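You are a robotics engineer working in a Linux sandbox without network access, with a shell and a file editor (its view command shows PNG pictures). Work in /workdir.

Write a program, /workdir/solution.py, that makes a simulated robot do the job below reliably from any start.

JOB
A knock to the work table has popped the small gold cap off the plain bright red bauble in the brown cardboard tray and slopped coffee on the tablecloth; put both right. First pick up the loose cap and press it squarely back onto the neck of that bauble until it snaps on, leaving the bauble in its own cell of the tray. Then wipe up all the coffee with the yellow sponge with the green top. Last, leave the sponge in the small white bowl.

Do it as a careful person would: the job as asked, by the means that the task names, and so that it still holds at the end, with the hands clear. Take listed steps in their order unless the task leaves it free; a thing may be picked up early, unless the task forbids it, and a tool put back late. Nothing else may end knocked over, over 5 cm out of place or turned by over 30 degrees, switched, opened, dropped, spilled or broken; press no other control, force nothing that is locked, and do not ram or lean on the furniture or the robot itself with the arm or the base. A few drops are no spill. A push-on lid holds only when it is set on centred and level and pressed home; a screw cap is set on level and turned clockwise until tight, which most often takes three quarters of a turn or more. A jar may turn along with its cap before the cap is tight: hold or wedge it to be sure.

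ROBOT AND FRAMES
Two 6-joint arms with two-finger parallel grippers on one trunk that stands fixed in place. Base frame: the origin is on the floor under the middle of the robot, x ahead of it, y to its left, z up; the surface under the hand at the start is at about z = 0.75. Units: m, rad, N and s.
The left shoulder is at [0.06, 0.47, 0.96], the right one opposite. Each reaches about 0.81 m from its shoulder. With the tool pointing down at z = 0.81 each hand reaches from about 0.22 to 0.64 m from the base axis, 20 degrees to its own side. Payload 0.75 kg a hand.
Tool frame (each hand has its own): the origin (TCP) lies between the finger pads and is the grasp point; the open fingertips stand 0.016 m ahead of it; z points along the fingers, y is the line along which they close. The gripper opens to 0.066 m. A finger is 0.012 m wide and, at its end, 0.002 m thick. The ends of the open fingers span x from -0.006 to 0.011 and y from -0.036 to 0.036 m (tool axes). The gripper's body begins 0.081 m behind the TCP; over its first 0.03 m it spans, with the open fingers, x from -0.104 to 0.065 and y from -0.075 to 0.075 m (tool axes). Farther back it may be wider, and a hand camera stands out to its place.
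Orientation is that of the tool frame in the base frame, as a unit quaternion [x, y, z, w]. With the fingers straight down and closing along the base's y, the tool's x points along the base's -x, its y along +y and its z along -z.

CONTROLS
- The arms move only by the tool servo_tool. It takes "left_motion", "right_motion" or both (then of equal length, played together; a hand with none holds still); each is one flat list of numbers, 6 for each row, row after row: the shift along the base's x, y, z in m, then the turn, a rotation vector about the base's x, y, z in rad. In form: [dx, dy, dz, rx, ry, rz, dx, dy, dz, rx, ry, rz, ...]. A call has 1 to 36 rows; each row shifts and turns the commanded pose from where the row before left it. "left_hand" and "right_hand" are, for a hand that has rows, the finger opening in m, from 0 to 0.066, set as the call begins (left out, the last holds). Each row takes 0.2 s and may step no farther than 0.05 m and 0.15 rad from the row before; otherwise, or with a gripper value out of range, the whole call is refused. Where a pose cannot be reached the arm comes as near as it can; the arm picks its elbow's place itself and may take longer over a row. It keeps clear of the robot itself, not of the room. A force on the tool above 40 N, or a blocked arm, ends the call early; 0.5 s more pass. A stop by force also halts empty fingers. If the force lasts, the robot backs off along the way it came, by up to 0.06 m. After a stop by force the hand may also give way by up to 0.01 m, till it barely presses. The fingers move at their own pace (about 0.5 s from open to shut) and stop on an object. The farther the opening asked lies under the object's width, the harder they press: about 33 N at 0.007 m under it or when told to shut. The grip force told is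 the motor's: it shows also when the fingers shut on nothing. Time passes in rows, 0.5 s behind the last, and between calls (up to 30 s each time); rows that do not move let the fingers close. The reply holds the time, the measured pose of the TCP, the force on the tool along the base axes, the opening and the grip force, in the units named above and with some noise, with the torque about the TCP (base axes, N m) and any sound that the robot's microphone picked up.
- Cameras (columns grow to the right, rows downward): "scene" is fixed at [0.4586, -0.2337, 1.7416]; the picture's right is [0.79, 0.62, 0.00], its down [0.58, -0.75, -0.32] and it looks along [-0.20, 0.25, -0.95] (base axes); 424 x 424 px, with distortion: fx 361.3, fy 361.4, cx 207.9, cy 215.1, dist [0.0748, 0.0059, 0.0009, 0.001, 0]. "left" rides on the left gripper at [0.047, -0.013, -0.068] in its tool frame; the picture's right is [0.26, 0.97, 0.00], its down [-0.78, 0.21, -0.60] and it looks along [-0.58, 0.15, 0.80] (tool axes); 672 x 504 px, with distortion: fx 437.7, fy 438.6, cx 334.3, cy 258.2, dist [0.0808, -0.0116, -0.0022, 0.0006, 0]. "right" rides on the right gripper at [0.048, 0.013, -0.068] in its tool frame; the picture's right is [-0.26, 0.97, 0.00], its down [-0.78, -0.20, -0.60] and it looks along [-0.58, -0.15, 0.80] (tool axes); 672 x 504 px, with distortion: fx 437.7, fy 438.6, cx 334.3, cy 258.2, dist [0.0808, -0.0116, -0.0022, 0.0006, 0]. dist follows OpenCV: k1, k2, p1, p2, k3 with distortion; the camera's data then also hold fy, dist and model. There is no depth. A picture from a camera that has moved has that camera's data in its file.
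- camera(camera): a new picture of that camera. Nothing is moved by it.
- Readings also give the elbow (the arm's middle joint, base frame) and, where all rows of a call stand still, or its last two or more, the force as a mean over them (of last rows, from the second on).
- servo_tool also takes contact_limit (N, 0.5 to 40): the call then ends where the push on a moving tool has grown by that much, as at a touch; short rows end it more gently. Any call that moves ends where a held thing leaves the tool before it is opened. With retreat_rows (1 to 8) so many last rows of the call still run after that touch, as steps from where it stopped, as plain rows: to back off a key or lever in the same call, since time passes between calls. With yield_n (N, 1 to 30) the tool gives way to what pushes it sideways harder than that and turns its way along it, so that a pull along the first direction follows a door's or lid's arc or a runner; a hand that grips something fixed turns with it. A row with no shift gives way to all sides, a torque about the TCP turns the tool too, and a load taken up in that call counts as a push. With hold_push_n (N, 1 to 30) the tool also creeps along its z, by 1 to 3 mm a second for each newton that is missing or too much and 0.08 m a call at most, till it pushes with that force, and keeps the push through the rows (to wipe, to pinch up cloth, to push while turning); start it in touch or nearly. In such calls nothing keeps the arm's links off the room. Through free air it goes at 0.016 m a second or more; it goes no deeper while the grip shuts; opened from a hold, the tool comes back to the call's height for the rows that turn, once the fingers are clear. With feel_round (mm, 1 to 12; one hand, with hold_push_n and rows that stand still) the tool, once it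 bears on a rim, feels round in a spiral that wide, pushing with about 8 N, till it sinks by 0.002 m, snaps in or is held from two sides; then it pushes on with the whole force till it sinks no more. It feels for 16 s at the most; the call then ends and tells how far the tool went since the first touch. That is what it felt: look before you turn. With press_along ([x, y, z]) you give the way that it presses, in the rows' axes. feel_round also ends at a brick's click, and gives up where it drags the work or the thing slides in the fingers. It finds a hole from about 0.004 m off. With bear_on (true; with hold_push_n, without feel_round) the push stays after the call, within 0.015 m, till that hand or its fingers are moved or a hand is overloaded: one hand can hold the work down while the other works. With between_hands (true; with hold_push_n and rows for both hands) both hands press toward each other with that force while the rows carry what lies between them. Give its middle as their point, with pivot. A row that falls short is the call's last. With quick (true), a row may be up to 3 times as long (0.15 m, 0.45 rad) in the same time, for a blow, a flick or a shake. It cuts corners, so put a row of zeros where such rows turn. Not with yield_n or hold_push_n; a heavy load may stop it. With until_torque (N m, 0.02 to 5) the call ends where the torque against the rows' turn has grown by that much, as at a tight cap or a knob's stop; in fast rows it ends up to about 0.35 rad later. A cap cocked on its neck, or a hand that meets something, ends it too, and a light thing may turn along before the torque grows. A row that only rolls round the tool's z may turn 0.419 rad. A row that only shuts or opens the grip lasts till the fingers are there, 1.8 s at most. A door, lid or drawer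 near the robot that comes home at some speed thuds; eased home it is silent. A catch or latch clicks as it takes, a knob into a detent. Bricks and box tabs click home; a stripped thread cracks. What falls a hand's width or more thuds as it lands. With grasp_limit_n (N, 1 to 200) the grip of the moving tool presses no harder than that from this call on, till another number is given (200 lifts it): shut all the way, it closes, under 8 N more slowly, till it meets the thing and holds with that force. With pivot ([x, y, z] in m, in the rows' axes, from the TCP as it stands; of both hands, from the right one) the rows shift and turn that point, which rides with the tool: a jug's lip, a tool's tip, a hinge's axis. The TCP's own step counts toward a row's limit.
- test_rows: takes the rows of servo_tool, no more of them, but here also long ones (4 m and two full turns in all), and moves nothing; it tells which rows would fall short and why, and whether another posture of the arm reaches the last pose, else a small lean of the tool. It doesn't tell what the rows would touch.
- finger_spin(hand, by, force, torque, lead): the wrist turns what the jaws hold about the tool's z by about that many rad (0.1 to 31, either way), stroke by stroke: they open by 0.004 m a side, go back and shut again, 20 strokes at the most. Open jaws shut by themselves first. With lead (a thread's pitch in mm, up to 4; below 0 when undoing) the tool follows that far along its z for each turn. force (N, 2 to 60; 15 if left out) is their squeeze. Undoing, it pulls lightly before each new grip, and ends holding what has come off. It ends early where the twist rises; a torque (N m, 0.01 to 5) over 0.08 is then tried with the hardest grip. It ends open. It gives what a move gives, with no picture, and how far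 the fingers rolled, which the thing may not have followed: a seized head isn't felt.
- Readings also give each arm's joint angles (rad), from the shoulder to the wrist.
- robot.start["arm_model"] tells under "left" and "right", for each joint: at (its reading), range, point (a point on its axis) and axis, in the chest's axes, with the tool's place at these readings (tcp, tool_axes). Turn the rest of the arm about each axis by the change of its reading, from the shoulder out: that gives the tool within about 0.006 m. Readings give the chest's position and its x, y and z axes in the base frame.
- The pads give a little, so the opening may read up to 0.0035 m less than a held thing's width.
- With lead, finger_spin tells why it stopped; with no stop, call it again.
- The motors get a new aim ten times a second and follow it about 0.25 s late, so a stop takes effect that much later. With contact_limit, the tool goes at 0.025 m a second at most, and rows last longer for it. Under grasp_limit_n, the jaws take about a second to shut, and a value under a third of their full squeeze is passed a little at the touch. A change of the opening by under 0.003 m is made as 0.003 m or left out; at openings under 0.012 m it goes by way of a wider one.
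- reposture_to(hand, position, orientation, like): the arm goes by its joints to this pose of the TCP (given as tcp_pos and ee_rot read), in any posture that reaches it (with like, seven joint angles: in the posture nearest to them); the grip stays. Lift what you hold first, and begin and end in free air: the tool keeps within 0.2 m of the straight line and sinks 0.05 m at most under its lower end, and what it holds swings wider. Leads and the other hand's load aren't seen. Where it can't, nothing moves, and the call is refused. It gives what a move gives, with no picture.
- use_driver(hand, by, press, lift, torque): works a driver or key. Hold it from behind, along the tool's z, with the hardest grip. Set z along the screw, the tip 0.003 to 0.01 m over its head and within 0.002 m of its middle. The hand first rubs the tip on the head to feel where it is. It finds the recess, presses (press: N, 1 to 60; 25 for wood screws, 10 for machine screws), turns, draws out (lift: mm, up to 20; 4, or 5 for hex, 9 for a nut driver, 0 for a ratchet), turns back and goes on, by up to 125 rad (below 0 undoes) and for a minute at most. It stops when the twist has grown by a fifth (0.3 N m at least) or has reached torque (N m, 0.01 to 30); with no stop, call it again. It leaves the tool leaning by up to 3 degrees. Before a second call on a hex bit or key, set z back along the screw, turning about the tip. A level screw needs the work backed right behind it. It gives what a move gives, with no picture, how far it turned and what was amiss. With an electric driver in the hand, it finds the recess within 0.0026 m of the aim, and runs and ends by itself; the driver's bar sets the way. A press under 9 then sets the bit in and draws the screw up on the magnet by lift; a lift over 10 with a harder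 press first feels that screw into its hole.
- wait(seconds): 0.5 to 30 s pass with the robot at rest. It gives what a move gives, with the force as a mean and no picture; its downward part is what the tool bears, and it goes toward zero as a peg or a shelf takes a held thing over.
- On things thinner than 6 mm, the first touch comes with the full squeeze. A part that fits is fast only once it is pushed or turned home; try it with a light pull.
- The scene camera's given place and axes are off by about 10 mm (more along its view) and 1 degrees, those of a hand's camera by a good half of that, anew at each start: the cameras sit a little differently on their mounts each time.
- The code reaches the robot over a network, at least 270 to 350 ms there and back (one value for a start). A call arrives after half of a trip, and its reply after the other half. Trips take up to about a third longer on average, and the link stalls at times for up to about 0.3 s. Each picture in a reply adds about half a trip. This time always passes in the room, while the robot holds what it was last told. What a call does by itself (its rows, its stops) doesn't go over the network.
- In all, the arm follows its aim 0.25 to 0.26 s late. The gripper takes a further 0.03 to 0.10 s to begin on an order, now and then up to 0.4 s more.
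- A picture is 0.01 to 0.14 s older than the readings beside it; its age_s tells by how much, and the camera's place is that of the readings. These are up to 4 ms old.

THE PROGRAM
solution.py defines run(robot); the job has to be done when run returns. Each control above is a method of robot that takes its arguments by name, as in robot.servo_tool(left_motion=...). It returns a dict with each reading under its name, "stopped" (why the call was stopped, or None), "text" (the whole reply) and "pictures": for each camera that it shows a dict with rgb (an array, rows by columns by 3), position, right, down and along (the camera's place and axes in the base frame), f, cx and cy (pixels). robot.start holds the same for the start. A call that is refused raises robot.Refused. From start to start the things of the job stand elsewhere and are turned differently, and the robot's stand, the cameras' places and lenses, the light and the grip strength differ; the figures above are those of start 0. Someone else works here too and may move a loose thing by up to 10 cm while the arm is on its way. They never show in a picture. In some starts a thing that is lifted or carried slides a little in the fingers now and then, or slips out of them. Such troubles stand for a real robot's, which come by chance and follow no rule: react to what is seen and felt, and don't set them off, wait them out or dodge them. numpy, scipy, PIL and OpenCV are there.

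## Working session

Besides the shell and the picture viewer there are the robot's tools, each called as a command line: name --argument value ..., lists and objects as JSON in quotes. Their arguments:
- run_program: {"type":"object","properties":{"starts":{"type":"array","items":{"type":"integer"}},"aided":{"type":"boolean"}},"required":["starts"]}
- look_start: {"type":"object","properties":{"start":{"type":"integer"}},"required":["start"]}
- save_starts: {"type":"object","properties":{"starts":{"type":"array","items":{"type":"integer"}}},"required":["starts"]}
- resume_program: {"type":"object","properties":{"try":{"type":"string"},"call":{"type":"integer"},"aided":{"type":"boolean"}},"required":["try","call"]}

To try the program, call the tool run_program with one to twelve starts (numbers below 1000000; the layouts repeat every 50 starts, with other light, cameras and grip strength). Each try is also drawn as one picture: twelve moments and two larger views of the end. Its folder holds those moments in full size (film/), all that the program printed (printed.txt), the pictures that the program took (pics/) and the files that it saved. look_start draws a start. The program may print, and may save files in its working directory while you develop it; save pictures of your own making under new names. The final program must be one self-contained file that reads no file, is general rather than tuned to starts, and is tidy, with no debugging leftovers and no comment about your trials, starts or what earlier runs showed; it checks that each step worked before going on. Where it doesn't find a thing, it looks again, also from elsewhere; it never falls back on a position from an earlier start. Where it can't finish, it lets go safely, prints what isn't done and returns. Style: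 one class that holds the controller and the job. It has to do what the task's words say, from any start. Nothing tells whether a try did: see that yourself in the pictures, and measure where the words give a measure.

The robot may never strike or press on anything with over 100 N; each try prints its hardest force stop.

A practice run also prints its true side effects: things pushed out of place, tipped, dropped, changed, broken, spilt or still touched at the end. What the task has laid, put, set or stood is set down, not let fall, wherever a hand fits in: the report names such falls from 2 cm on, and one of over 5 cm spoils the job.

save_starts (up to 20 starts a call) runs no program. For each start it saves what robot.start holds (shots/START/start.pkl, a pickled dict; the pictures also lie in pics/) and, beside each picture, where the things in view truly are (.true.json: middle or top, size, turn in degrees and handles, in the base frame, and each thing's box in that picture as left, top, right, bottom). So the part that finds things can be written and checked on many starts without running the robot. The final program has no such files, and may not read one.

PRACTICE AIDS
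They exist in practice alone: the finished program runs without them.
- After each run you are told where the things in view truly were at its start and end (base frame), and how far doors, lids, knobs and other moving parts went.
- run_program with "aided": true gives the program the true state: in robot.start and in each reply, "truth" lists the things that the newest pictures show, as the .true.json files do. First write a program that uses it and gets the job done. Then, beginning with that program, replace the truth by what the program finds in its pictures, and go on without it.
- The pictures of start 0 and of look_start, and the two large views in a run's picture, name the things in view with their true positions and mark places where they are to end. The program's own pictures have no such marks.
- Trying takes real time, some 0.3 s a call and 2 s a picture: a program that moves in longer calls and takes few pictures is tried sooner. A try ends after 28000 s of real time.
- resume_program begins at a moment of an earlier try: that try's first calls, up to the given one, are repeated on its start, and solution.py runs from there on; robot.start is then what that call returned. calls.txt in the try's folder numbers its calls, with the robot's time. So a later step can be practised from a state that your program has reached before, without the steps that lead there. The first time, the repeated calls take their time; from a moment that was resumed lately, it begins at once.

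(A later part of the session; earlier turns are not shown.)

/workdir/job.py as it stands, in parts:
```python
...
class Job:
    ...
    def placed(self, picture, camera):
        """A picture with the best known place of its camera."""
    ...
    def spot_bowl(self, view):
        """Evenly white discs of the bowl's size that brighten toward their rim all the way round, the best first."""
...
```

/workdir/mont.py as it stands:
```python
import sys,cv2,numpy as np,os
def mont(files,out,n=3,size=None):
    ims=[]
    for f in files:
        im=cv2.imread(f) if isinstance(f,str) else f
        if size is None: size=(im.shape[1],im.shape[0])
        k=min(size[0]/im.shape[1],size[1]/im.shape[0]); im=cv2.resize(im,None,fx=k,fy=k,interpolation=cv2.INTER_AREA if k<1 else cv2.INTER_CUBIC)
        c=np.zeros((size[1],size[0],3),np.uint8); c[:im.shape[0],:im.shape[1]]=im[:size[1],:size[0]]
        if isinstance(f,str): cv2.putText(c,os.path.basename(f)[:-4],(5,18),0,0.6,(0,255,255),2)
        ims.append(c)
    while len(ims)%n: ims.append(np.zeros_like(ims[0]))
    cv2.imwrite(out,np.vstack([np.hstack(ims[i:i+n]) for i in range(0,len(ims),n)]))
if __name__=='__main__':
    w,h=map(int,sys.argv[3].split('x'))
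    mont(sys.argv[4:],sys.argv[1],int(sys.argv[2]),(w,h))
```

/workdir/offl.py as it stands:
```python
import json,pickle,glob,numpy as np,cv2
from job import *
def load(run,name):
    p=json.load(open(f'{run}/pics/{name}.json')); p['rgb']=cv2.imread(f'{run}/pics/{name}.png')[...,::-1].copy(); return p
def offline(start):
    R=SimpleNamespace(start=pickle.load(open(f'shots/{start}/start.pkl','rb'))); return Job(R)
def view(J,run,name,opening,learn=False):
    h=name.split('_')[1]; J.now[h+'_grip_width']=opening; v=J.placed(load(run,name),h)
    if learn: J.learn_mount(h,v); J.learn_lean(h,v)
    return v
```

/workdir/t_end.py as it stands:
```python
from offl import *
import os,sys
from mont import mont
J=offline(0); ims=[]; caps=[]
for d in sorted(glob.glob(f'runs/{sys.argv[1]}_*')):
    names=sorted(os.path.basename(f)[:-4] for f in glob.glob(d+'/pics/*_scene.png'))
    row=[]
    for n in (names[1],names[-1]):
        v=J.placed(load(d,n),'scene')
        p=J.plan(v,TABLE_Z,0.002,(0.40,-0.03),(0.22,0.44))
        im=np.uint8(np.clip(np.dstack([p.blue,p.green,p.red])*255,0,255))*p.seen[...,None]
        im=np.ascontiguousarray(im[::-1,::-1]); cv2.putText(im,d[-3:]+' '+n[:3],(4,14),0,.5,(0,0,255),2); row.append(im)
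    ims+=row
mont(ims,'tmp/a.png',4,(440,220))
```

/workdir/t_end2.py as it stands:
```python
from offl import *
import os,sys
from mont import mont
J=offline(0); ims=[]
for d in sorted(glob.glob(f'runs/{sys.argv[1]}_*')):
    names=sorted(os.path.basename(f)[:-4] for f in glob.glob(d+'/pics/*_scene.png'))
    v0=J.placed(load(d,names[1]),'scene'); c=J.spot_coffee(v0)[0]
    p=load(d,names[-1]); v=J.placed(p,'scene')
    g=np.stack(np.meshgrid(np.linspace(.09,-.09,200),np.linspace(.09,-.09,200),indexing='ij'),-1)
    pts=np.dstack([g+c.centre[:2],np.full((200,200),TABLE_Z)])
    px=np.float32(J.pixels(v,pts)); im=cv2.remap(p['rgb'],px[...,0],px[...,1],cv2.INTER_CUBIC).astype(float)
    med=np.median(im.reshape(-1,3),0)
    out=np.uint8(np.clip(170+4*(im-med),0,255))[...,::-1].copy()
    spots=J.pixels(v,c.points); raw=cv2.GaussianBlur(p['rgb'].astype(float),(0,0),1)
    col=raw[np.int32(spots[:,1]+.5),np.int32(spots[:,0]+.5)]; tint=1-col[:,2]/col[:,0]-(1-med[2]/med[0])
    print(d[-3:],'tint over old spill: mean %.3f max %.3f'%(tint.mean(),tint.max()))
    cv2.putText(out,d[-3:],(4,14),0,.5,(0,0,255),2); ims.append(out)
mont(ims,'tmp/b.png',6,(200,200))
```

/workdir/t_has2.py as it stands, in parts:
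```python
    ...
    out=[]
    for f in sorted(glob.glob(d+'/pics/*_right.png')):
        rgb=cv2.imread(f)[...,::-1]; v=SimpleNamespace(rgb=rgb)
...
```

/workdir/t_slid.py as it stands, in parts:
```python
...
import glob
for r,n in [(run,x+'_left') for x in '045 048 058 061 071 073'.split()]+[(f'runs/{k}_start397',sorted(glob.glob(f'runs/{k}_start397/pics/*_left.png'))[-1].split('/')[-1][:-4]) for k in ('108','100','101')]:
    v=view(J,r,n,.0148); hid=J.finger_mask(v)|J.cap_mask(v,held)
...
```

run_program --starts '[454,455,456,457,458,459,460,461,462,463,464,465]'

```text
start 454: the program ran to its end; ended at 299 s after 131 calls; force stops 0; side effects: none; picture: runs/130_start454/film.png
truly, at the start (base frame, m): plain bauble middle [0.374, 0.278, 0.786], turned -90.0 degrees; sponge middle [0.301, -0.216, 0.766]; weighing bowl middle [0.412, -0.337, 0.774], turned -7.0 degrees; bauble cap middle [0.374, 0.062, 0.823], turned -90.0 degrees; bauble cap middle [0.374, 0.134, 0.823], turned -90.0 degrees; bauble cap middle [0.374, 0.206, 0.823], turned -90.0 degrees; plain bauble middle [0.374, 0.062, 0.786], turned -90.0 degrees; bauble cap middle [0.29, 0.02, 0.759], turned -90.0 degrees; plain bauble middle [0.374, 0.134, 0.786], turned -90.0 degrees; bauble cap middle [0.446, 0.134, 0.823], turned -90.0 degrees; plain bauble middle [0.374, 0.206, 0.786], turned -90.0 degrees; bauble cap middle [0.446, 0.206, 0.823], turned -90.0 degrees; kitchen scale tare button middle [0.539, -0.155, 0.769], slid to -0.0 (shut 0.0, open 0.002); plain bauble middle [0.446, 0.134, 0.786], turned -90.0 degrees; bauble tray middle [0.41, 0.17, 0.764], turned -90.0 degrees; plain bauble middle [0.446, 0.206, 0.786], turned -90.0 degrees
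truly, at the end (base frame, m): plain bauble middle [0.374, 0.278, 0.786], turned -90.0 degrees; sponge middle [0.426, -0.335, 0.8]; weighing bowl middle [0.412, -0.337, 0.774], turned -6.0 degrees; bauble cap middle [0.374, 0.277, 0.823], turned -73.0 degrees; bauble cap middle [0.446, 0.278, 0.823], turned -90.0 degrees; bauble cap middle [0.374, 0.206, 0.823], turned -90.0 degrees; plain bauble middle [0.446, 0.278, 0.786], turned -90.0 degrees; heat press switch middle [0.534, 0.577, 0.771], slid to 0.0 (shut 0.0, open 0.014); rubber stamp middle [0.54, -0.39, 0.789], turned -90.0 degrees; plain bauble middle [0.374, 0.206, 0.786], turned -90.0 degrees; white print blank middle [0.545, 0.46, 0.751], turned -90.0 degrees; gift card middle [0.545, -0.51, 0.75], turned -90.0 degrees; bauble cap middle [0.446, 0.206, 0.823], turned -90.0 degrees; cash box key middle [0.52, -0.723, 0.79], turned to 0.0 degrees (shut 0.0, open 90.0); plain bauble middle [0.446, 0.206, 0.786], turned -90.0 degrees; engraver switch middle [0.634, 0.287, 0.95], slid to 0.0 (shut 0.0, open 0.014)
truly, parts that move: kitchen scale tare button slides from 0 (shut) to 2 (open) mm: -0 at the start, -0 to -0 on the way, -0 at the end; heat press switch slides from 0 (shut) to 14 (open) mm: 0 at the start, 0 to 0 on the way, 0 at the end; engraver switch slides from 0 (shut) to 14 (open) mm: 0 at the start, 0 to 0 on the way, 0 at the end; turntable switch slides from 0 (shut) to 14 (open) mm: 0 at the start, 0 to 0 on the way, 0 at the end; turntable plate turns from 0 (shut) to 360 (open) degrees: 0 at the start, 0 to 0 on the way, 0 at the end; cash box key turns from 0 (shut) to 90 (open) degrees: 0 at the start, 0 to 0 on the way, 0 at the end
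Done: cap on, coffee wiped up, sponge in the bowl.

start 455: the program ran to its end; ended at 467 s after 218 calls; force stops 0; side effects: none; picture: runs/130_start455/film.png
truly, at the start (base frame, m): plain bauble middle [0.374, 0.278, 0.786], turned -90.0 degrees; sponge middle [0.294, -0.358, 0.766]; weighing bowl middle [0.45, -0.312, 0.774], turned 179.0 degrees; bauble cap middle [0.374, 0.134, 0.823], turned -90.0 degrees; bauble cap middle [0.374, 0.062, 0.823], turned -90.0 degrees; bauble cap middle [0.374, 0.206, 0.823], turned -90.0 degrees; bauble cap middle [0.446, 0.134, 0.823], turned -90.0 degrees; plain bauble middle [0.374, 0.134, 0.786], turned -90.0 degrees; bauble cap middle [0.446, 0.206, 0.823], turned -90.0 degrees; plain bauble middle [0.374, 0.062, 0.786], turned -90.0 degrees; plain bauble middle [0.374, 0.206, 0.786], turned -90.0 degrees; plain bauble middle [0.446, 0.134, 0.786], turned -90.0 degrees; plain bauble middle [0.446, 0.206, 0.786], turned -90.0 degrees; bauble cap middle [0.446, 0.278, 0.823], turned -90.0 degrees; bauble tray middle [0.41, 0.17, 0.764], turned -90.0 degrees; bauble cap middle [0.29, 0.02, 0.759], turned -90.0 degrees
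truly, at the end (base frame, m): plain bauble middle [0.375, 0.277, 0.786], turned -97.0 degrees; sponge middle [0.463, -0.309, 0.8]; weighing bowl middle [0.45, -0.312, 0.774], turned 180.0 degrees; bauble cap middle [0.375, 0.279, 0.823], turned -98.0 degrees; bauble cap middle [0.446, 0.278, 0.823], turned -90.0 degrees; bauble cap middle [0.374, 0.206, 0.823], turned -90.0 degrees; plain bauble middle [0.446, 0.278, 0.786], turned -90.0 degrees; rubber stamp middle [0.54, -0.39, 0.789], turned -90.0 degrees; plain bauble middle [0.374, 0.206, 0.786], turned -90.0 degrees; white print blank middle [0.545, 0.46, 0.751], turned -90.0 degrees; gift card middle [0.545, -0.51, 0.75], turned -90.0 degrees; bauble cap middle [0.446, 0.206, 0.823], turned -90.0 degrees; cash box key middle [0.52, -0.723, 0.79], turned to 0.0 degrees (shut 0.0, open 90.0); plain bauble middle [0.446, 0.206, 0.786], turned -90.0 degrees; engraver switch middle [0.634, 0.287, 0.95], slid to 0.0 (shut 0.0, open 0.014)
truly, parts that move: kitchen scale tare button slides from 0 (shut) to 2 (open) mm: -0 at the start, -0 to -0 on the way, -0 at the end; engraver switch slides from 0 (shut) to 14 (open) mm: 0 at the start, 0 to 0 on the way, 0 at the end; heat press switch slides from 0 (shut) to 14 (open) mm: 0 at the start, 0 to 0 on the way, 0 at the end; turntable switch slides from 0 (shut) to 14 (open) mm: 0 at the start, 0 to 0 on the way, 0 at the end; turntable plate turns from 0 (shut) to 360 (open) degrees: 0 at the start, 0 to 0 on the way, 0 at the end; cash box lid turns from 0 (shut) to 105 (open) degrees: -0 at the start, -0 to -0 on the way, -0 at the end; cash box key turns from 0 (shut) to 90 (open) degrees: 0 at the start, 0 to 0 on the way, 0 at the end
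Done: cap on, coffee wiped up, sponge in the bowl.

start 456: the program ran to its end; ended at 439 s after 186 calls; force stops 0; side effects: none; picture: runs/130_start456/film.png
truly, at the start (base frame, m): plain bauble middle [0.374, 0.328, 0.786], turned -90.0 degrees; sponge middle [0.39, -0.302, 0.766]; weighing bowl middle [0.439, -0.182, 0.774], turned 78.0 degrees; bauble cap middle [0.374, 0.112, 0.823], turned -90.0 degrees; bauble cap middle [0.374, 0.184, 0.823], turned -90.0 degrees; bauble cap middle [0.374, 0.256, 0.823], turned -90.0 degrees; bauble cap middle [0.446, 0.184, 0.823], turned -90.0 degrees; plain bauble middle [0.374, 0.112, 0.786], turned -90.0 degrees; plain bauble middle [0.374, 0.184, 0.786], turned -90.0 degrees; bauble cap middle [0.446, 0.256, 0.823], turned -90.0 degrees; plain bauble middle [0.374, 0.256, 0.786], turned -90.0 degrees; plain bauble middle [0.446, 0.184, 0.786], turned -90.0 degrees; bauble cap middle [0.29, 0.07, 0.759], turned -90.0 degrees; plain bauble middle [0.446, 0.256, 0.786], turned -90.0 degrees; bauble tray middle [0.41, 0.22, 0.764], turned -90.0 degrees; bauble cap middle [0.446, 0.328, 0.823], turned -90.0 degrees
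truly, at the end (base frame, m): plain bauble middle [0.373, 0.328, 0.786], turned -90.0 degrees; sponge middle [0.457, -0.17, 0.801]; weighing bowl middle [0.447, -0.179, 0.774], turned 67.0 degrees; bauble cap middle [0.372, 0.328, 0.823], turned -93.0 degrees; bauble cap middle [0.446, 0.328, 0.823], turned -90.0 degrees; bauble cap middle [0.374, 0.256, 0.823], turned -90.0 degrees; plain bauble middle [0.446, 0.328, 0.786], turned -90.0 degrees; plain bauble middle [0.374, 0.256, 0.786], turned -90.0 degrees; bauble cap middle [0.446, 0.256, 0.823], turned -90.0 degrees; plain bauble middle [0.446, 0.256, 0.786], turned -90.0 degrees; bauble cap middle [0.374, 0.184, 0.823], turned -90.0 degrees; heat press switch middle [0.534, 0.627, 0.771], slid to 0.0 (shut 0.0, open 0.014); cash box key middle [0.52, -0.673, 0.79], turned to 0.0 degrees (shut 0.0, open 90.0); white print blank middle [0.545, 0.51, 0.751], turned -90.0 degrees; engraver switch middle [0.634, 0.337, 0.95], slid to 0.0 (shut 0.0, open 0.014); gift card middle [0.545, -0.46, 0.75], turned -90.0 degrees
truly, parts that move: kitchen scale tare button slides from 0 (shut) to 2 (open) mm: -0 at the start, -0 to -0 on the way, -0 at the end; heat press switch slides from 0 (shut) to 14 (open) mm: 0 at the start, 0 to 0 on the way, 0 at the end; engraver switch slides from 0 (shut) to 14 (open) mm: 0 at the start, 0 to 0 on the way, 0 at the end; turntable switch slides from 0 (shut) to 14 (open) mm: 0 at the start, 0 to 0 on the way, 0 at the end; turntable plate turns from 0 (shut) to 360 (open) degrees: 0 at the start, 0 to 0 on the way, 0 at the end; cash box lid turns from 0 (shut) to 105 (open) degrees: -0 at the start, -0 to -0 on the way, -0 at the end; cash box key turns from 0 (shut) to 90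 (open) degrees: 0 at the start, 0 to 0 on the way, 0 at the end
Done: cap on, coffee wiped up, sponge in the bowl.

start 457: the program ran to its end; ended at 350 s after 153 calls; force stops 0; side effects: none; picture: runs/130_start457/film.png
truly, at the start (base frame, m): plain bauble middle [0.374, 0.278, 0.786], turned -90.0 degrees; sponge middle [0.289, -0.24, 0.766]; weighing bowl middle [0.442, -0.296, 0.774], turned -100.0 degrees; bauble cap middle [0.374, 0.134, 0.823], turned -90.0 degrees; bauble cap middle [0.374, 0.206, 0.823], turned -90.0 degrees; bauble cap middle [0.446, 0.134, 0.823], turned -90.0 degrees; bauble cap middle [0.446, 0.206, 0.823], turned -90.0 degrees; bauble cap middle [0.374, 0.062, 0.823], turned -90.0 degrees; plain bauble middle [0.374, 0.134, 0.786], turned -90.0 degrees; plain bauble middle [0.374, 0.206, 0.786], turned -90.0 degrees; plain bauble middle [0.446, 0.134, 0.786], turned -90.0 degrees; bauble cap middle [0.446, 0.278, 0.823], turned -90.0 degrees; plain bauble middle [0.446, 0.206, 0.786], turned -90.0 degrees; plain bauble middle [0.374, 0.062, 0.786], turned -90.0 degrees; bauble tray middle [0.41, 0.17, 0.764], turned -90.0 degrees; plain bauble middle [0.446, 0.278, 0.786], turned -90.0 degrees
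truly, at the end (base frame, m): plain bauble middle [0.373, 0.278, 0.786], turned -90.0 degrees; sponge middle [0.453, -0.289, 0.8]; weighing bowl middle [0.442, -0.296, 0.774], turned -100.0 degrees; bauble cap middle [0.372, 0.278, 0.823], turned -90.0 degrees; bauble cap middle [0.446, 0.278, 0.823], turned -90.0 degrees; bauble cap middle [0.374, 0.206, 0.823], turned -90.0 degrees; plain bauble middle [0.446, 0.278, 0.786], turned -90.0 degrees; heat press switch middle [0.534, 0.577, 0.771], slid to 0.0 (shut 0.0, open 0.014); rubber stamp middle [0.54, -0.39, 0.789], turned -90.0 degrees; plain bauble middle [0.374, 0.206, 0.786], turned -90.0 degrees; white print blank middle [0.545, 0.46, 0.751], turned -90.0 degrees; gift card middle [0.545, -0.51, 0.75], turned -90.0 degrees; bauble cap middle [0.446, 0.206, 0.823], turned -90.0 degrees; cash box key middle [0.52, -0.723, 0.79], turned to 0.0 degrees (shut 0.0, open 90.0); plain bauble middle [0.446, 0.206, 0.786], turned -90.0 degrees
truly, parts that move: heat press switch slides from 0 (shut) to 14 (open) mm: 0 at the start, 0 to 0 on the way, 0 at the end; turntable switch slides from 0 (shut) to 14 (open) mm: 0 at the start, 0 to 0 on the way, 0 at the end; kitchen scale tare button slides from 0 (shut) to 2 (open) mm: -0 at the start, -0 to -0 on the way, -0 at the end; turntable plate turns from 0 (shut) to 360 (open) degrees: 0 at the start, 0 to 0 on the way, 0 at the end; cash box lid turns from 0 (shut) to 105 (open) degrees: -0 at the start, -0 to -0 on the way, -0 at the end; cash box key turns from 0 (shut) to 90 (open) degrees: 0 at the start, 0 to 0 on the way, 0 at the end
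Done: cap on, coffee wiped up, sponge in the bowl.

start 458: the program ran to its end; ended at 347 s after 160 calls; force stops 0; side effects: none; picture: runs/130_start458/film.png
truly, at the start (base frame, m): plain bauble middle [0.374, 0.228, 0.786], turned -90.0 degrees; sponge middle [0.313, -0.273, 0.766]; weighing bowl middle [0.442, -0.324, 0.774], turned 180.0 degrees; bauble cap middle [0.374, 0.084, 0.823], turned -90.0 degrees; bauble cap middle [0.374, 0.012, 0.823], turned -90.0 degrees; bauble cap middle [0.446, 0.084, 0.823], turned -90.0 degrees; bauble cap middle [0.374, 0.156, 0.823], turned -90.0 degrees; plain bauble middle [0.374, 0.084, 0.786], turned -90.0 degrees; plain bauble middle [0.374, 0.012, 0.786], turned -90.0 degrees; bauble cap middle [0.446, 0.156, 0.823], turned -90.0 degrees; plain bauble middle [0.446, 0.084, 0.786], turned -90.0 degrees; plain bauble middle [0.374, 0.156, 0.786], turned -90.0 degrees; bauble tray middle [0.41, 0.12, 0.764], turned -90.0 degrees; plain bauble middle [0.446, 0.156, 0.786], turned -90.0 degrees; bauble cap middle [0.29, -0.03, 0.759], turned -90.0 degrees; bauble cap middle [0.446, 0.228, 0.823], turned -90.0 degrees
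truly, at the end (base frame, m): plain bauble middle [0.374, 0.228, 0.786], turned -90.0 degrees; sponge middle [0.454, -0.318, 0.801]; weighing bowl middle [0.442, -0.324, 0.774], turned 180.0 degrees; bauble cap middle [0.374, 0.228, 0.823], turned -90.0 degrees; bauble cap middle [0.446, 0.228, 0.823], turned -90.0 degrees; rubber stamp middle [0.54, -0.44, 0.789], turned -90.0 degrees; plain bauble middle [0.446, 0.228, 0.786], turned -90.0 degrees; gift card middle [0.545, -0.56, 0.75], turned -90.0 degrees; bauble cap middle [0.374, 0.156, 0.823], turned -90.0 degrees
truly, parts that move: kitchen scale tare button slides from 0 (shut) to 2 (open) mm: -0 at the start, -0 to -0 on the way, -0 at the end; turntable switch slides from 0 (shut) to 14 (open) mm: 0 at the start, 0 to 0 on the way, 0 at the end; turntable plate turns from 0 (shut) to 360 (open) degrees: 0 at the start, 0 to 0 on the way, 0 at the end; cash box lid turns from 0 (shut) to 105 (open) degrees: -0 at the start, -0 to -0 on the way, -0 at the end
Done: cap on, coffee wiped up, sponge in the bowl.

start 459: the program ran to its end; ended at 319 s after 139 calls; force stops 0; side effects: none; picture: runs/130_start459/film.png
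truly, at the start (base frame, m): plain bauble middle [0.374, 0.328, 0.786], turned -90.0 degrees; sponge middle [0.297, -0.223, 0.766]; weighing bowl middle [0.456, -0.22, 0.774], turned 32.0 degrees; bauble cap middle [0.374, 0.256, 0.823], turned -90.0 degrees; bauble cap middle [0.446, 0.256, 0.823], turned -90.0 degrees; bauble cap middle [0.374, 0.184, 0.823], turned -90.0 degrees; bauble cap middle [0.446, 0.184, 0.823], turned -90.0 degrees; bauble cap middle [0.446, 0.328, 0.823], turned -90.0 degrees; bauble cap middle [0.374, 0.112, 0.823], turned -90.0 degrees; plain bauble middle [0.374, 0.256, 0.786], turned -90.0 degrees; plain bauble middle [0.446, 0.256, 0.786], turned -90.0 degrees; plain bauble middle [0.374, 0.184, 0.786], turned -90.0 degrees; engraver switch middle [0.634, 0.337, 0.95], slid to 0.0 (shut 0.0, open 0.014); plain bauble middle [0.446, 0.184, 0.786], turned -90.0 degrees; plain bauble middle [0.374, 0.112, 0.786], turned -90.0 degrees; plain bauble middle [0.446, 0.328, 0.786], turned -90.0 degrees
truly, at the end (base frame, m): plain bauble middle [0.373, 0.328, 0.786], turned -90.0 degrees; sponge middle [0.468, -0.215, 0.8]; weighing bowl middle [0.456, -0.22, 0.774], turned 32.0 degrees; bauble cap middle [0.372, 0.328, 0.823], turned -88.0 degrees; bauble cap middle [0.446, 0.328, 0.823], turned -90.0 degrees; bauble cap middle [0.374, 0.256, 0.823], turned -90.0 degrees; plain bauble middle [0.446, 0.328, 0.786], turned -90.0 degrees; plain bauble middle [0.374, 0.256, 0.786], turned -90.0 degrees; bauble cap middle [0.446, 0.256, 0.823], turned -90.0 degrees; plain bauble middle [0.446, 0.256, 0.786], turned -90.0 degrees; bauble cap middle [0.374, 0.184, 0.823], turned -90.0 degrees; cash box key middle [0.52, -0.673, 0.79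], turned to 0.0 degrees (shut 0.0, open 90.0); heat press switch middle [0.534, 0.627, 0.771], slid to 0.0 (shut 0.0, open 0.014); white print blank middle [0.545, 0.51, 0.751], turned -90.0 degrees; engraver switch middle [0.634, 0.337, 0.95], slid to 0.0 (shut 0.0, open 0.014); gift card middle [0.545, -0.46, 0.75], turned -90.0 degrees
truly, parts that move: engraver switch slides from 0 (shut) to 14 (open) mm: 0 at the start, 0 to 0 on the way, 0 at the end; kitchen scale tare button slides from 0 (shut) to 2 (open) mm: -0 at the start, -0 to -0 on the way, -0 at the end; heat press switch slides from 0 (shut) to 14 (open) mm: 0 at the start, 0 to 0 on the way, 0 at the end; turntable switch slides from 0 (shut) to 14 (open) mm: 0 at the start, 0 to 0 on the way, 0 at the end; turntable plate turns from 0 (shut) to 360 (open) degrees: 0 at the start, 0 to 0 on the way, 0 at the end; cash box key turns from 0 (shut) to 90 (open) degrees: 0 at the start, 0 to 0 on the way, 0 at the end
Done: cap on, coffee wiped up, sponge in the bowl.

start 460: the program ran to its end; ended at 406 s after 188 calls; force stops 0; side effects: none; picture: runs/130_start460/film.png
truly, at the start (base frame, m): plain bauble middle [0.374, 0.328, 0.786], turned -90.0 degrees; sponge middle [0.285, -0.135, 0.766]; weighing bowl middle [0.439, -0.304, 0.774], turned -30.0 degrees; bauble cap middle [0.374, 0.184, 0.823], turned -90.0 degrees; bauble cap middle [0.374, 0.256, 0.823], turned -90.0 degrees; bauble cap middle [0.446, 0.184, 0.823], turned -90.0 degrees; bauble cap middle [0.446, 0.256, 0.823], turned -90.0 degrees; bauble cap middle [0.374, 0.112, 0.823], turned -90.0 degrees; plain bauble middle [0.374, 0.184, 0.786], turned -90.0 degrees; plain bauble middle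 [0.374, 0.256, 0.786], turned -90.0 degrees; bauble cap middle [0.446, 0.328, 0.823], turned -90.0 degrees; plain bauble middle [0.446, 0.184, 0.786], turned -90.0 degrees; plain bauble middle [0.446, 0.256, 0.786], turned -90.0 degrees; plain bauble middle [0.374, 0.112, 0.786], turned -90.0 degrees; bauble tray middle [0.41, 0.22, 0.764], turned -90.0 degrees; plain bauble middle [0.446, 0.328, 0.786], turned -90.0 degrees
truly, at the end (base frame, m): plain bauble middle [0.373, 0.328, 0.786], turned -90.0 degrees; sponge middle [0.451, -0.297, 0.8]; weighing bowl middle [0.439, -0.304, 0.774], turned -30.0 degrees; bauble cap middle [0.372, 0.329, 0.823], turned -90.0 degrees; bauble cap middle [0.446, 0.328, 0.823], turned -90.0 degrees; bauble cap middle [0.374, 0.256, 0.823], turned -90.0 degrees; plain bauble middle [0.446, 0.328, 0.786], turned -90.0 degrees; plain bauble middle [0.374, 0.256, 0.786], turned -90.0 degrees; bauble cap middle [0.446, 0.256, 0.823], turned -90.0 degrees; plain bauble middle [0.446, 0.256, 0.786], turned -90.0 degrees; bauble cap middle [0.374, 0.184, 0.823], turned -90.0 degrees; cash box key middle [0.52, -0.673, 0.79], turned to 0.0 degrees (shut 0.0, open 90.0); white print blank middle [0.545, 0.51, 0.751], turned -90.0 degrees; gift card middle [0.545, -0.46, 0.75], turned -90.0 degrees; engraver switch middle [0.634, 0.337, 0.95], slid to 0.0 (shut 0.0, open 0.014); rubber stamp middle [0.54, -0.34, 0.789], turned -90.0 degrees
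truly, parts that move: kitchen scale tare button slides from 0 (shut) to 2 (open) mm: -0 at the start, -0 to -0 on the way, -0 at the end; engraver switch slides from 0 (shut) to 14 (open) mm: 0 at the start, 0 to 0 on the way, 0 at the end; turntable switch slides from 0 (shut) to 14 (open) mm: 0 at the start, 0 to 0 on the way, 0 at the end; turntable plate turns from 0 (shut) to 360 (open) degrees: 0 at the start, 0 to 0 on the way, 0 at the end; cash box lid turns from 0 (shut) to 105 (open) degrees: -0 at the start, -0 to -0 on the way, -0 at the end; cash box key turns from 0 (shut) to 90 (open) degrees: 0 at the start, 0 to 0 on the way, 0 at the end
Done: cap on, coffee wiped up, sponge in the bowl.

start 461: the program ran to its end; ended at 393 s after 174 calls; force stops 0; side effects: none; picture: runs/130_start461/film.png
truly, at the start (base frame, m): plain bauble middle [0.374, 0.228, 0.786], turned -90.0 degrees; sponge middle [0.299, -0.252, 0.766]; weighing bowl middle [0.442, -0.356, 0.774], turned -81.0 degrees; bauble cap middle [0.374, 0.084, 0.823], turned -90.0 degrees; bauble cap middle [0.374, 0.012, 0.823], turned -90.0 degrees; bauble cap middle [0.374, 0.156, 0.823], turned -90.0 degrees; plain bauble middle [0.374, 0.084, 0.786], turned -90.0 degrees; bauble cap middle [0.446, 0.084, 0.823], turned -90.0 degrees; plain bauble middle [0.374, 0.012, 0.786], turned -90.0 degrees; kitchen scale tare button middle [0.539, -0.205, 0.769], slid to -0.0 (shut 0.0, open 0.002); plain bauble middle [0.374, 0.156, 0.786], turned -90.0 degrees; bauble cap middle [0.446, 0.156, 0.823], turned -90.0 degrees; bauble cap middle [0.29, -0.03, 0.759], turned -90.0 degrees; plain bauble middle [0.446, 0.084, 0.786], turned -90.0 degrees; bauble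 tray middle [0.41, 0.12, 0.764], turned -90.0 degrees; plain bauble middle [0.446, 0.156, 0.786], turned -90.0 degrees
truly, at the end (base frame, m): plain bauble middle [0.374, 0.228, 0.786], turned -90.0 degrees; sponge middle [0.429, -0.424, 0.8]; weighing bowl middle [0.414, -0.426, 0.774], turned -80.0 degrees; bauble cap middle [0.373, 0.229, 0.823], turned -116.0 degrees; rubber stamp middle [0.54, -0.44, 0.789], turned -90.0 degrees; bauble cap middle [0.446, 0.228, 0.823], turned -90.0 degrees; gift card middle [0.545, -0.56, 0.75], turned -90.0 degrees; white print blank middle [0.545, 0.41, 0.751], turned -90.0 degrees; plain bauble middle [0.446, 0.228, 0.786], turned -90.0 degrees; bauble cap middle [0.374, 0.156, 0.823], turned -90.0 degrees
truly, parts that move: kitchen scale tare button slides from 0 (shut) to 2 (open) mm: -0 at the start, -0 to -0 on the way, -0 at the end; turntable switch slides from 0 (shut) to 14 (open) mm: 0 at the start, 0 to 0 on the way, 0 at the end; heat press switch slides from 0 (shut) to 14 (open) mm: 0 at the start, 0 to 0 on the way, 0 at the end; cash box key turns from 0 (shut) to 90 (open) degrees: 0 at the start, 0 to 0 on the way, 0 at the end; turntable plate turns from 0 (shut) to 360 (open) degrees: 0 at the start, 0 to 0 on the way, 0 at the end; cash box lid turns from 0 (shut) to 105 (open) degrees: -0 at the start, -0 to -0 on the way, -0 at the end
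Done: cap on, coffee wiped up, sponge in the bowl.

start 462: the program ran to its end; ended at 279 s after 119 calls; force stops 0; side effects: none; picture: runs/130_start462/film.png
truly, at the start (base frame, m): plain bauble middle [0.374, 0.328, 0.786], turned -90.0 degrees; sponge middle [0.274, -0.134, 0.766]; weighing bowl middle [0.448, -0.259, 0.774], turned -6.0 degrees; bauble cap middle [0.374, 0.256, 0.823], turned -90.0 degrees; bauble cap middle [0.374, 0.184, 0.823], turned -90.0 degrees; bauble cap middle [0.446, 0.256, 0.823], turned -90.0 degrees; bauble cap middle [0.446, 0.184, 0.823], turned -90.0 degrees; plain bauble middle [0.374, 0.256, 0.786], turned -90.0 degrees; bauble cap middle [0.374, 0.112, 0.823], turned -90.0 degrees; plain bauble middle [0.374, 0.184, 0.786], turned -90.0 degrees; bauble cap middle [0.446, 0.328, 0.823], turned -90.0 degrees; plain bauble middle [0.446, 0.256, 0.786], turned -90.0 degrees; plain bauble middle [0.446, 0.184, 0.786], turned -90.0 degrees; plain bauble middle [0.374, 0.112, 0.786], turned -90.0 degrees; bauble tray middle [0.41, 0.22, 0.764], turned -90.0 degrees; plain bauble middle [0.446, 0.328, 0.786], turned -90.0 degrees
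truly, at the end (base frame, m): plain bauble middle [0.374, 0.328, 0.786], turned -90.0 degrees; sponge middle [0.461, -0.254, 0.8]; weighing bowl middle [0.448, -0.259, 0.774], turned -6.0 degrees; bauble cap middle [0.375, 0.327, 0.823], turned -90.0 degrees; bauble cap middle [0.446, 0.328, 0.823], turned -90.0 degrees; bauble cap middle [0.374, 0.256, 0.823], turned -90.0 degrees; plain bauble middle [0.446, 0.328, 0.786], turned -90.0 degrees; plain bauble middle [0.374, 0.256, 0.786], turned -90.0 degrees; bauble cap middle [0.446, 0.256, 0.823], turned -90.0 degrees; plain bauble middle [0.446, 0.256, 0.786], turned -90.0 degrees; bauble cap middle [0.374, 0.184, 0.823], turned -90.0 degrees; heat press switch middle [0.534, 0.627, 0.771], slid to 0.0 (shut 0.0, open 0.014); white print blank middle [0.545, 0.51, 0.751], turned -90.0 degrees; cash box key middle [0.52, -0.673, 0.79], turned to 0.0 degrees (shut 0.0, open 90.0); engraver switch middle [0.634, 0.337, 0.95], slid to 0.0 (shut 0.0, open 0.014); gift card middle [0.545, -0.46, 0.75], turned -90.0 degrees
truly, parts that move: kitchen scale tare button slides from 0 (shut) to 2 (open) mm: -0 at the start, -0 to -0 on the way, -0 at the end; engraver switch slides from 0 (shut) to 14 (open) mm: 0 at the start, 0 to 0 on the way, 0 at the end; heat press switch slides from 0 (shut) to 14 (open) mm: 0 at the start, 0 to 0 on the way, 0 at the end; turntable switch slides from 0 (shut) to 14 (open) mm: 0 at the start, 0 to 0 on the way, 0 at the end; turntable plate turns from 0 (shut) to 360 (open) degrees: 0 at the start, 0 to 0 on the way, 0 at the end; cash box lid turns from 0 (shut) to 105 (open) degrees: -0 at the start, -0 to -0 on the way, -0 at the end; cash box key turns from 0 (shut) to 90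 (open) degrees: 0 at the start, 0 to 0 on the way, 0 at the end
Done: cap on, coffee wiped up, sponge in the bowl.

start 463: the program ran to its end; ended at 325 s after 141 calls; force stops 0; side effects: none; picture: runs/130_start463/film.png
truly, at the start (base frame, m): plain bauble middle [0.374, 0.228, 0.786], turned -90.0 degrees; sponge middle [0.293, -0.303, 0.766]; weighing bowl middle [0.468, -0.308, 0.774], turned 179.0 degrees; bauble cap middle [0.374, 0.012, 0.823], turned -90.0 degrees; bauble cap middle [0.374, 0.084, 0.823], turned -90.0 degrees; bauble cap middle [0.374, 0.156, 0.823], turned -90.0 degrees; plain bauble middle [0.374, 0.012, 0.786], turned -90.0 degrees; plain bauble middle [0.374, 0.084, 0.786], turned -90.0 degrees; bauble cap middle [0.446, 0.084, 0.823], turned -90.0 degrees; kitchen scale tare button middle [0.539, -0.205, 0.769], slid to -0.0 (shut 0.0, open 0.002); bauble cap middle [0.29, -0.03, 0.759], turned -90.0 degrees; plain bauble middle [0.374, 0.156, 0.786], turned -90.0 degrees; bauble cap middle [0.446, 0.156, 0.823], turned -90.0 degrees; plain bauble middle [0.446, 0.084, 0.786], turned -90.0 degrees; bauble tray middle [0.41, 0.12, 0.764], turned -90.0 degrees; plain bauble middle [0.446, 0.156, 0.786], turned -90.0 degrees
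truly, at the end (base frame, m): plain bauble middle [0.375, 0.227, 0.786], turned -91.0 degrees; sponge middle [0.482, -0.303, 0.8]; weighing bowl middle [0.467, -0.308, 0.774], turned 180.0 degrees; bauble cap middle [0.376, 0.226, 0.823], turned -93.0 degrees; rubber stamp middle [0.54, -0.44, 0.789], turned -90.0 degrees; bauble cap middle [0.446, 0.228, 0.823], turned -90.0 degrees; gift card middle [0.545, -0.56, 0.75], turned -90.0 degrees; white print blank middle [0.545, 0.41, 0.751], turned -90.0 degrees; plain bauble middle [0.446, 0.228, 0.786], turned -90.0 degrees; bauble cap middle [0.374, 0.156, 0.823], turned -90.0 degrees
truly, parts that move: kitchen scale tare button slides from 0 (shut) to 2 (open) mm: -0 at the start, -0 to -0 on the way, -0 at the end; turntable switch slides from 0 (shut) to 14 (open) mm: 0 at the start, 0 to 0 on the way, 0 at the end; heat press switch slides from 0 (shut) to 14 (open) mm: 0 at the start, 0 to 0 on the way, 0 at the end; turntable plate turns from 0 (shut) to 360 (open) degrees: 0 at the start, 0 to 0 on the way, 0 at the end; cash box lid turns from 0 (shut) to 105 (open) degrees: -0 at the start, -0 to -0 on the way, -0 at the end
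Done: cap on, coffee wiped up, sponge in the bowl.

start 464: the program ran to its end; ended at 294 s after 126 calls; force stops 0; side effects: none; picture: runs/130_start464/film.png
truly, at the start (base frame, m): plain bauble middle [0.424, 0.278, 0.786], turned -90.0 degrees; sponge middle [0.356, -0.217, 0.766]; weighing bowl middle [0.499, -0.301, 0.774], turned -167.0 degrees; bauble cap middle [0.424, 0.062, 0.823], turned -90.0 degrees; bauble cap middle [0.424, 0.134, 0.823], turned -90.0 degrees; bauble cap middle [0.424, 0.206, 0.823], turned -90.0 degrees; plain bauble middle [0.424, 0.062, 0.786], turned -90.0 degrees; plain bauble middle [0.424, 0.134, 0.786], turned -90.0 degrees; bauble cap middle [0.34, 0.02, 0.759], turned -90.0 degrees; bauble cap middle [0.496, 0.134, 0.823], turned -90.0 degrees; plain bauble middle [0.424, 0.206, 0.786], turned -90.0 degrees; bauble cap middle [0.496, 0.206, 0.823], turned -90.0 degrees; plain bauble middle [0.496, 0.134, 0.786], turned -90.0 degrees; bauble tray middle [0.46, 0.17, 0.764], turned -90.0 degrees; plain bauble middle [0.496, 0.206, 0.786], turned -90.0 degrees; bauble cap middle [0.496, 0.278, 0.823], turned -90.0 degrees
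truly, at the end (base frame, m): plain bauble middle [0.423, 0.279, 0.786], turned -90.0 degrees; sponge middle [0.498, -0.38, 0.8]; weighing bowl middle [0.485, -0.383, 0.774], turned -166.0 degrees; bauble cap middle [0.422, 0.28, 0.823], turned -90.0 degrees; bauble cap middle [0.496, 0.278, 0.823], turned -90.0 degrees; bauble cap middle [0.424, 0.206, 0.823], turned -90.0 degrees; plain bauble middle [0.496, 0.278, 0.786], turned -90.0 degrees; plain bauble middle [0.424, 0.206, 0.786], turned -90.0 degrees; heat press switch middle [0.584, 0.577, 0.771], slid to 0.0 (shut 0.0, open 0.014); bauble cap middle [0.496, 0.206, 0.823], turned -90.0 degrees; rubber stamp middle [0.59, -0.39, 0.789], turned -90.0 degrees
truly, parts that move: kitchen scale tare button slides from 0 (shut) to 2 (open) mm: -0 at the start, -0 to -0 on the way, -0 at the end; heat press switch slides from 0 (shut) to 14 (open) mm: 0 at the start, 0 to 0 on the way, 0 at the end; turntable switch slides from 0 (shut) to 14 (open) mm: 0 at the start, 0 to 0 on the way, 0 at the end; cash box lid turns from 0 (shut) to 105 (open) degrees: -0 at the start, -0 to -0 on the way, -0 at the end; turntable plate turns from 0 (shut) to 360 (open) degrees: 0 at the start, 0 to 0 on the way, 0 at the end
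Done: cap on, coffee wiped up, sponge in the bowl.

start 465: the program ran to its end; ended at 505 s after 240 calls; force stops 0; side effects: none; picture: runs/130_start465/film.png
truly, at the start (base frame, m): plain bauble middle [0.374, 0.278, 0.786], turned -90.0 degrees; sponge middle [0.276, -0.133, 0.766]; weighing bowl middle [0.433, -0.282, 0.774], turned 90.0 degrees; bauble cap middle [0.374, 0.134, 0.823], turned -90.0 degrees; bauble cap middle [0.374, 0.062, 0.823], turned -90.0 degrees; bauble cap middle [0.374, 0.206, 0.823], turned -90.0 degrees; bauble cap middle [0.446, 0.134, 0.823], turned -90.0 degrees; bauble cap middle [0.446, 0.206, 0.823], turned -90.0 degrees; plain bauble middle [0.374, 0.134, 0.786], turned -90.0 degrees; plain bauble middle [0.374, 0.062, 0.786], turned -90.0 degrees; plain bauble middle [0.374, 0.206, 0.786], turned -90.0 degrees; plain bauble middle [0.446, 0.134, 0.786], turned -90.0 degrees; bauble cap middle [0.446, 0.278, 0.823], turned -90.0 degrees; plain bauble middle [0.446, 0.206, 0.786], turned -90.0 degrees; bauble tray middle [0.41, 0.17, 0.764], turned -90.0 degrees; plain bauble middle [0.446, 0.278, 0.786], turned -90.0 degrees
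truly, at the end (base frame, m): plain bauble middle [0.373, 0.279, 0.786], turned -90.0 degrees; sponge middle [0.446, -0.279, 0.8]; weighing bowl middle [0.433, -0.282, 0.774], turned 90.0 degrees; bauble cap middle [0.371, 0.28, 0.823], turned -93.0 degrees; bauble cap middle [0.446, 0.278, 0.823], turned -90.0 degrees; bauble cap middle [0.374, 0.206, 0.823], turned -90.0 degrees; plain bauble middle [0.446, 0.278, 0.786], turned -90.0 degrees; rubber stamp middle [0.54, -0.39, 0.789], turned -90.0 degrees; white print blank middle [0.545, 0.46, 0.751], turned -90.0 degrees; plain bauble middle [0.374, 0.206, 0.786], turned -90.0 degrees; gift card middle [0.545, -0.51, 0.75], turned -90.0 degrees; bauble cap middle [0.446, 0.206, 0.823], turned -90.0 degrees; cash box key middle [0.52, -0.723, 0.79], turned to 0.0 degrees (shut 0.0, open 90.0); plain bauble middle [0.446, 0.206, 0.786], turned -90.0 degrees
truly, parts that move: kitchen scale tare button slides from 0 (shut) to 2 (open) mm: -0 at the start, -0 to -0 on the way, -0 at the end; turntable switch slides from 0 (shut) to 14 (open) mm: 0 at the start, 0 to 0 on the way, 0 at the end; heat press switch slides from 0 (shut) to 14 (open) mm: 0 at the start, 0 to 0 on the way, 0 at the end; turntable plate turns from 0 (shut) to 360 (open) degrees: 0 at the start, 0 to 0 on the way, 0 at the end; cash box lid turns from 0 (shut) to 105 (open) degrees: -0 at the start, -0 to -0 on the way, -0 at the end; cash box key turns from 0 (shut) to 90 (open) degrees: 0 at the start, 0 to 0 on the way, 0 at the end
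Done: cap on, coffee wiped up, sponge in the bowl.
```

```bash
cd /workdir; python t_end.py 130 && cp tmp/a.png tmp/end130.png && python t_end2.py 129 && python t_end2.py 130 && python - <<'E'
from offl import *
import os
from mont import mont
J=offline(0); ims=[]
for d in sorted(glob.glob('runs/130_*'))+sorted(glob.glob('runs/129_*')):
    f=sorted(glob.glob(d+'/pics/*_left.png'))[-1]
    im=cv2.resize(cv2.imread(f)[0:330,100:540],(280,210)); cv2.putText(im,d[-3:]+' '+os.path.basename(f)[:3],(4,16),0,.55,(0,255,255),2); ims.append(im)
    print(d[-3:],'left pictures',len(glob.glob(d+'/pics/*_left.png')),'right',len(glob.glob(d+'/pics/*_right.png')))
mont(ims,'tmp/cap130.png',5,(280,210))
for s in (456,461,464):
    d=f'runs/130_start{s}'; out=[]
    for f in sorted(glob.glob(d+'/pics/*_scene.png')):
        n=os.path.basename(f)[:-4]
        b=J.spot_bowl(J.placed(load(d,n),'scene'))
        out.append(n[:3]+':'+(str(np.round(b[0].centre[:2]*1e3).astype(int)) if b else '-'))
    print(s,' '.join(out))
ims=[]
for s,c in ((455,'left'),(465,'left'),(456,'right'),(461,'right'),(464,'right')):
    d=f'runs/130_start{s}'
    for f in sorted(glob.glob(d+f'/pics/*_{c}.png'))[1:]:
        im=cv2.resize(cv2.imread(f),(140,105),interpolation=cv2.INTER_AREA); cv2.putText(im,f'{s} '+os.path.basename(f)[:3],(2,11),0,.38,(0,255,255) if c=='left' else (0,0,255),1); ims.append(im)
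    while len(ims)%14: ims.append(np.zeros((105,140,3),np.uint8))
mont(ims,'tmp/seq130.png',14,(140,105))
E
```

```text
439 tint over old spill: mean -0.000 max 0.007
445 tint over old spill: mean -0.003 max 0.003
452 tint over old spill: mean -0.004 max 0.003
454 tint over old spill: mean 0.001 max 0.009
455 tint over old spill: mean -0.001 max 0.011
456 tint over old spill: mean 0.003 max 0.009
457 tint over old spill: mean 0.000 max 0.008
458 tint over old spill: mean 0.001 max 0.015
459 tint over old spill: mean -0.007 max 0.005
460 tint over old spill: mean -0.000 max 0.006
461 tint over old spill: mean -0.001 max 0.010
462 tint over old spill: mean -0.003 max 0.009
463 tint over old spill: mean -0.001 max 0.008
464 tint over old spill: mean -0.003 max 0.004
465 tint over old spill: mean -0.000 max 0.008
454 left pictures 15 right 20
455 left pictures 31 right 18
456 left pictures 16 right 29
457 left pictures 18 right 22
458 left pictures 14 right 28
459 left pictures 16 right 18
460 left pictures 16 right 34
461 left pictures 17 right 30
462 left pictures 14 right 18
463 left pictures 16 right 18
464 left pictures 14 right 22
465 left pictures 22 right 34
439 left pictures 14 right 18
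445 left pictures 26 right 22
452 left pictures 18 right 22
456 000:- 004:[ 442 -182] 009:[ 442 -182] 091:[ 442 -182] 096:[ 442 -182] 098:[ 442 -182] 112:[ 401 -113] 126:[ 400 -113] 127:[ 401 -113] 151:[ 450 -179] 152:[ 451 -179] 154:[ 450 -179] 196:[ 450 -179] 198:[ 450 -179] 221:-
461 000:- 004:[ 419 -351] 010:[ 419 -351] 016:[ 419 -351] 087:[ 419 -351] 092:[ 419 -351] 094:[ 419 -351] 119:[ 392 -420] 120:[ 392 -420] 122:[ 392 -420] 185:[ 393 -420] 187:[ 392 -420] 210:-
464 000:[ 500 -288] 004:[ 500 -288] 010:[ 500 -288] 067:[ 500 -288] 073:[ 500 -288] 075:[ 500 -288] 099:[ 486 -367] 100:[ 485 -367] 102:[ 485 -367] 134:[ 486 -367] 136:[ 486 -367] 157:-
```

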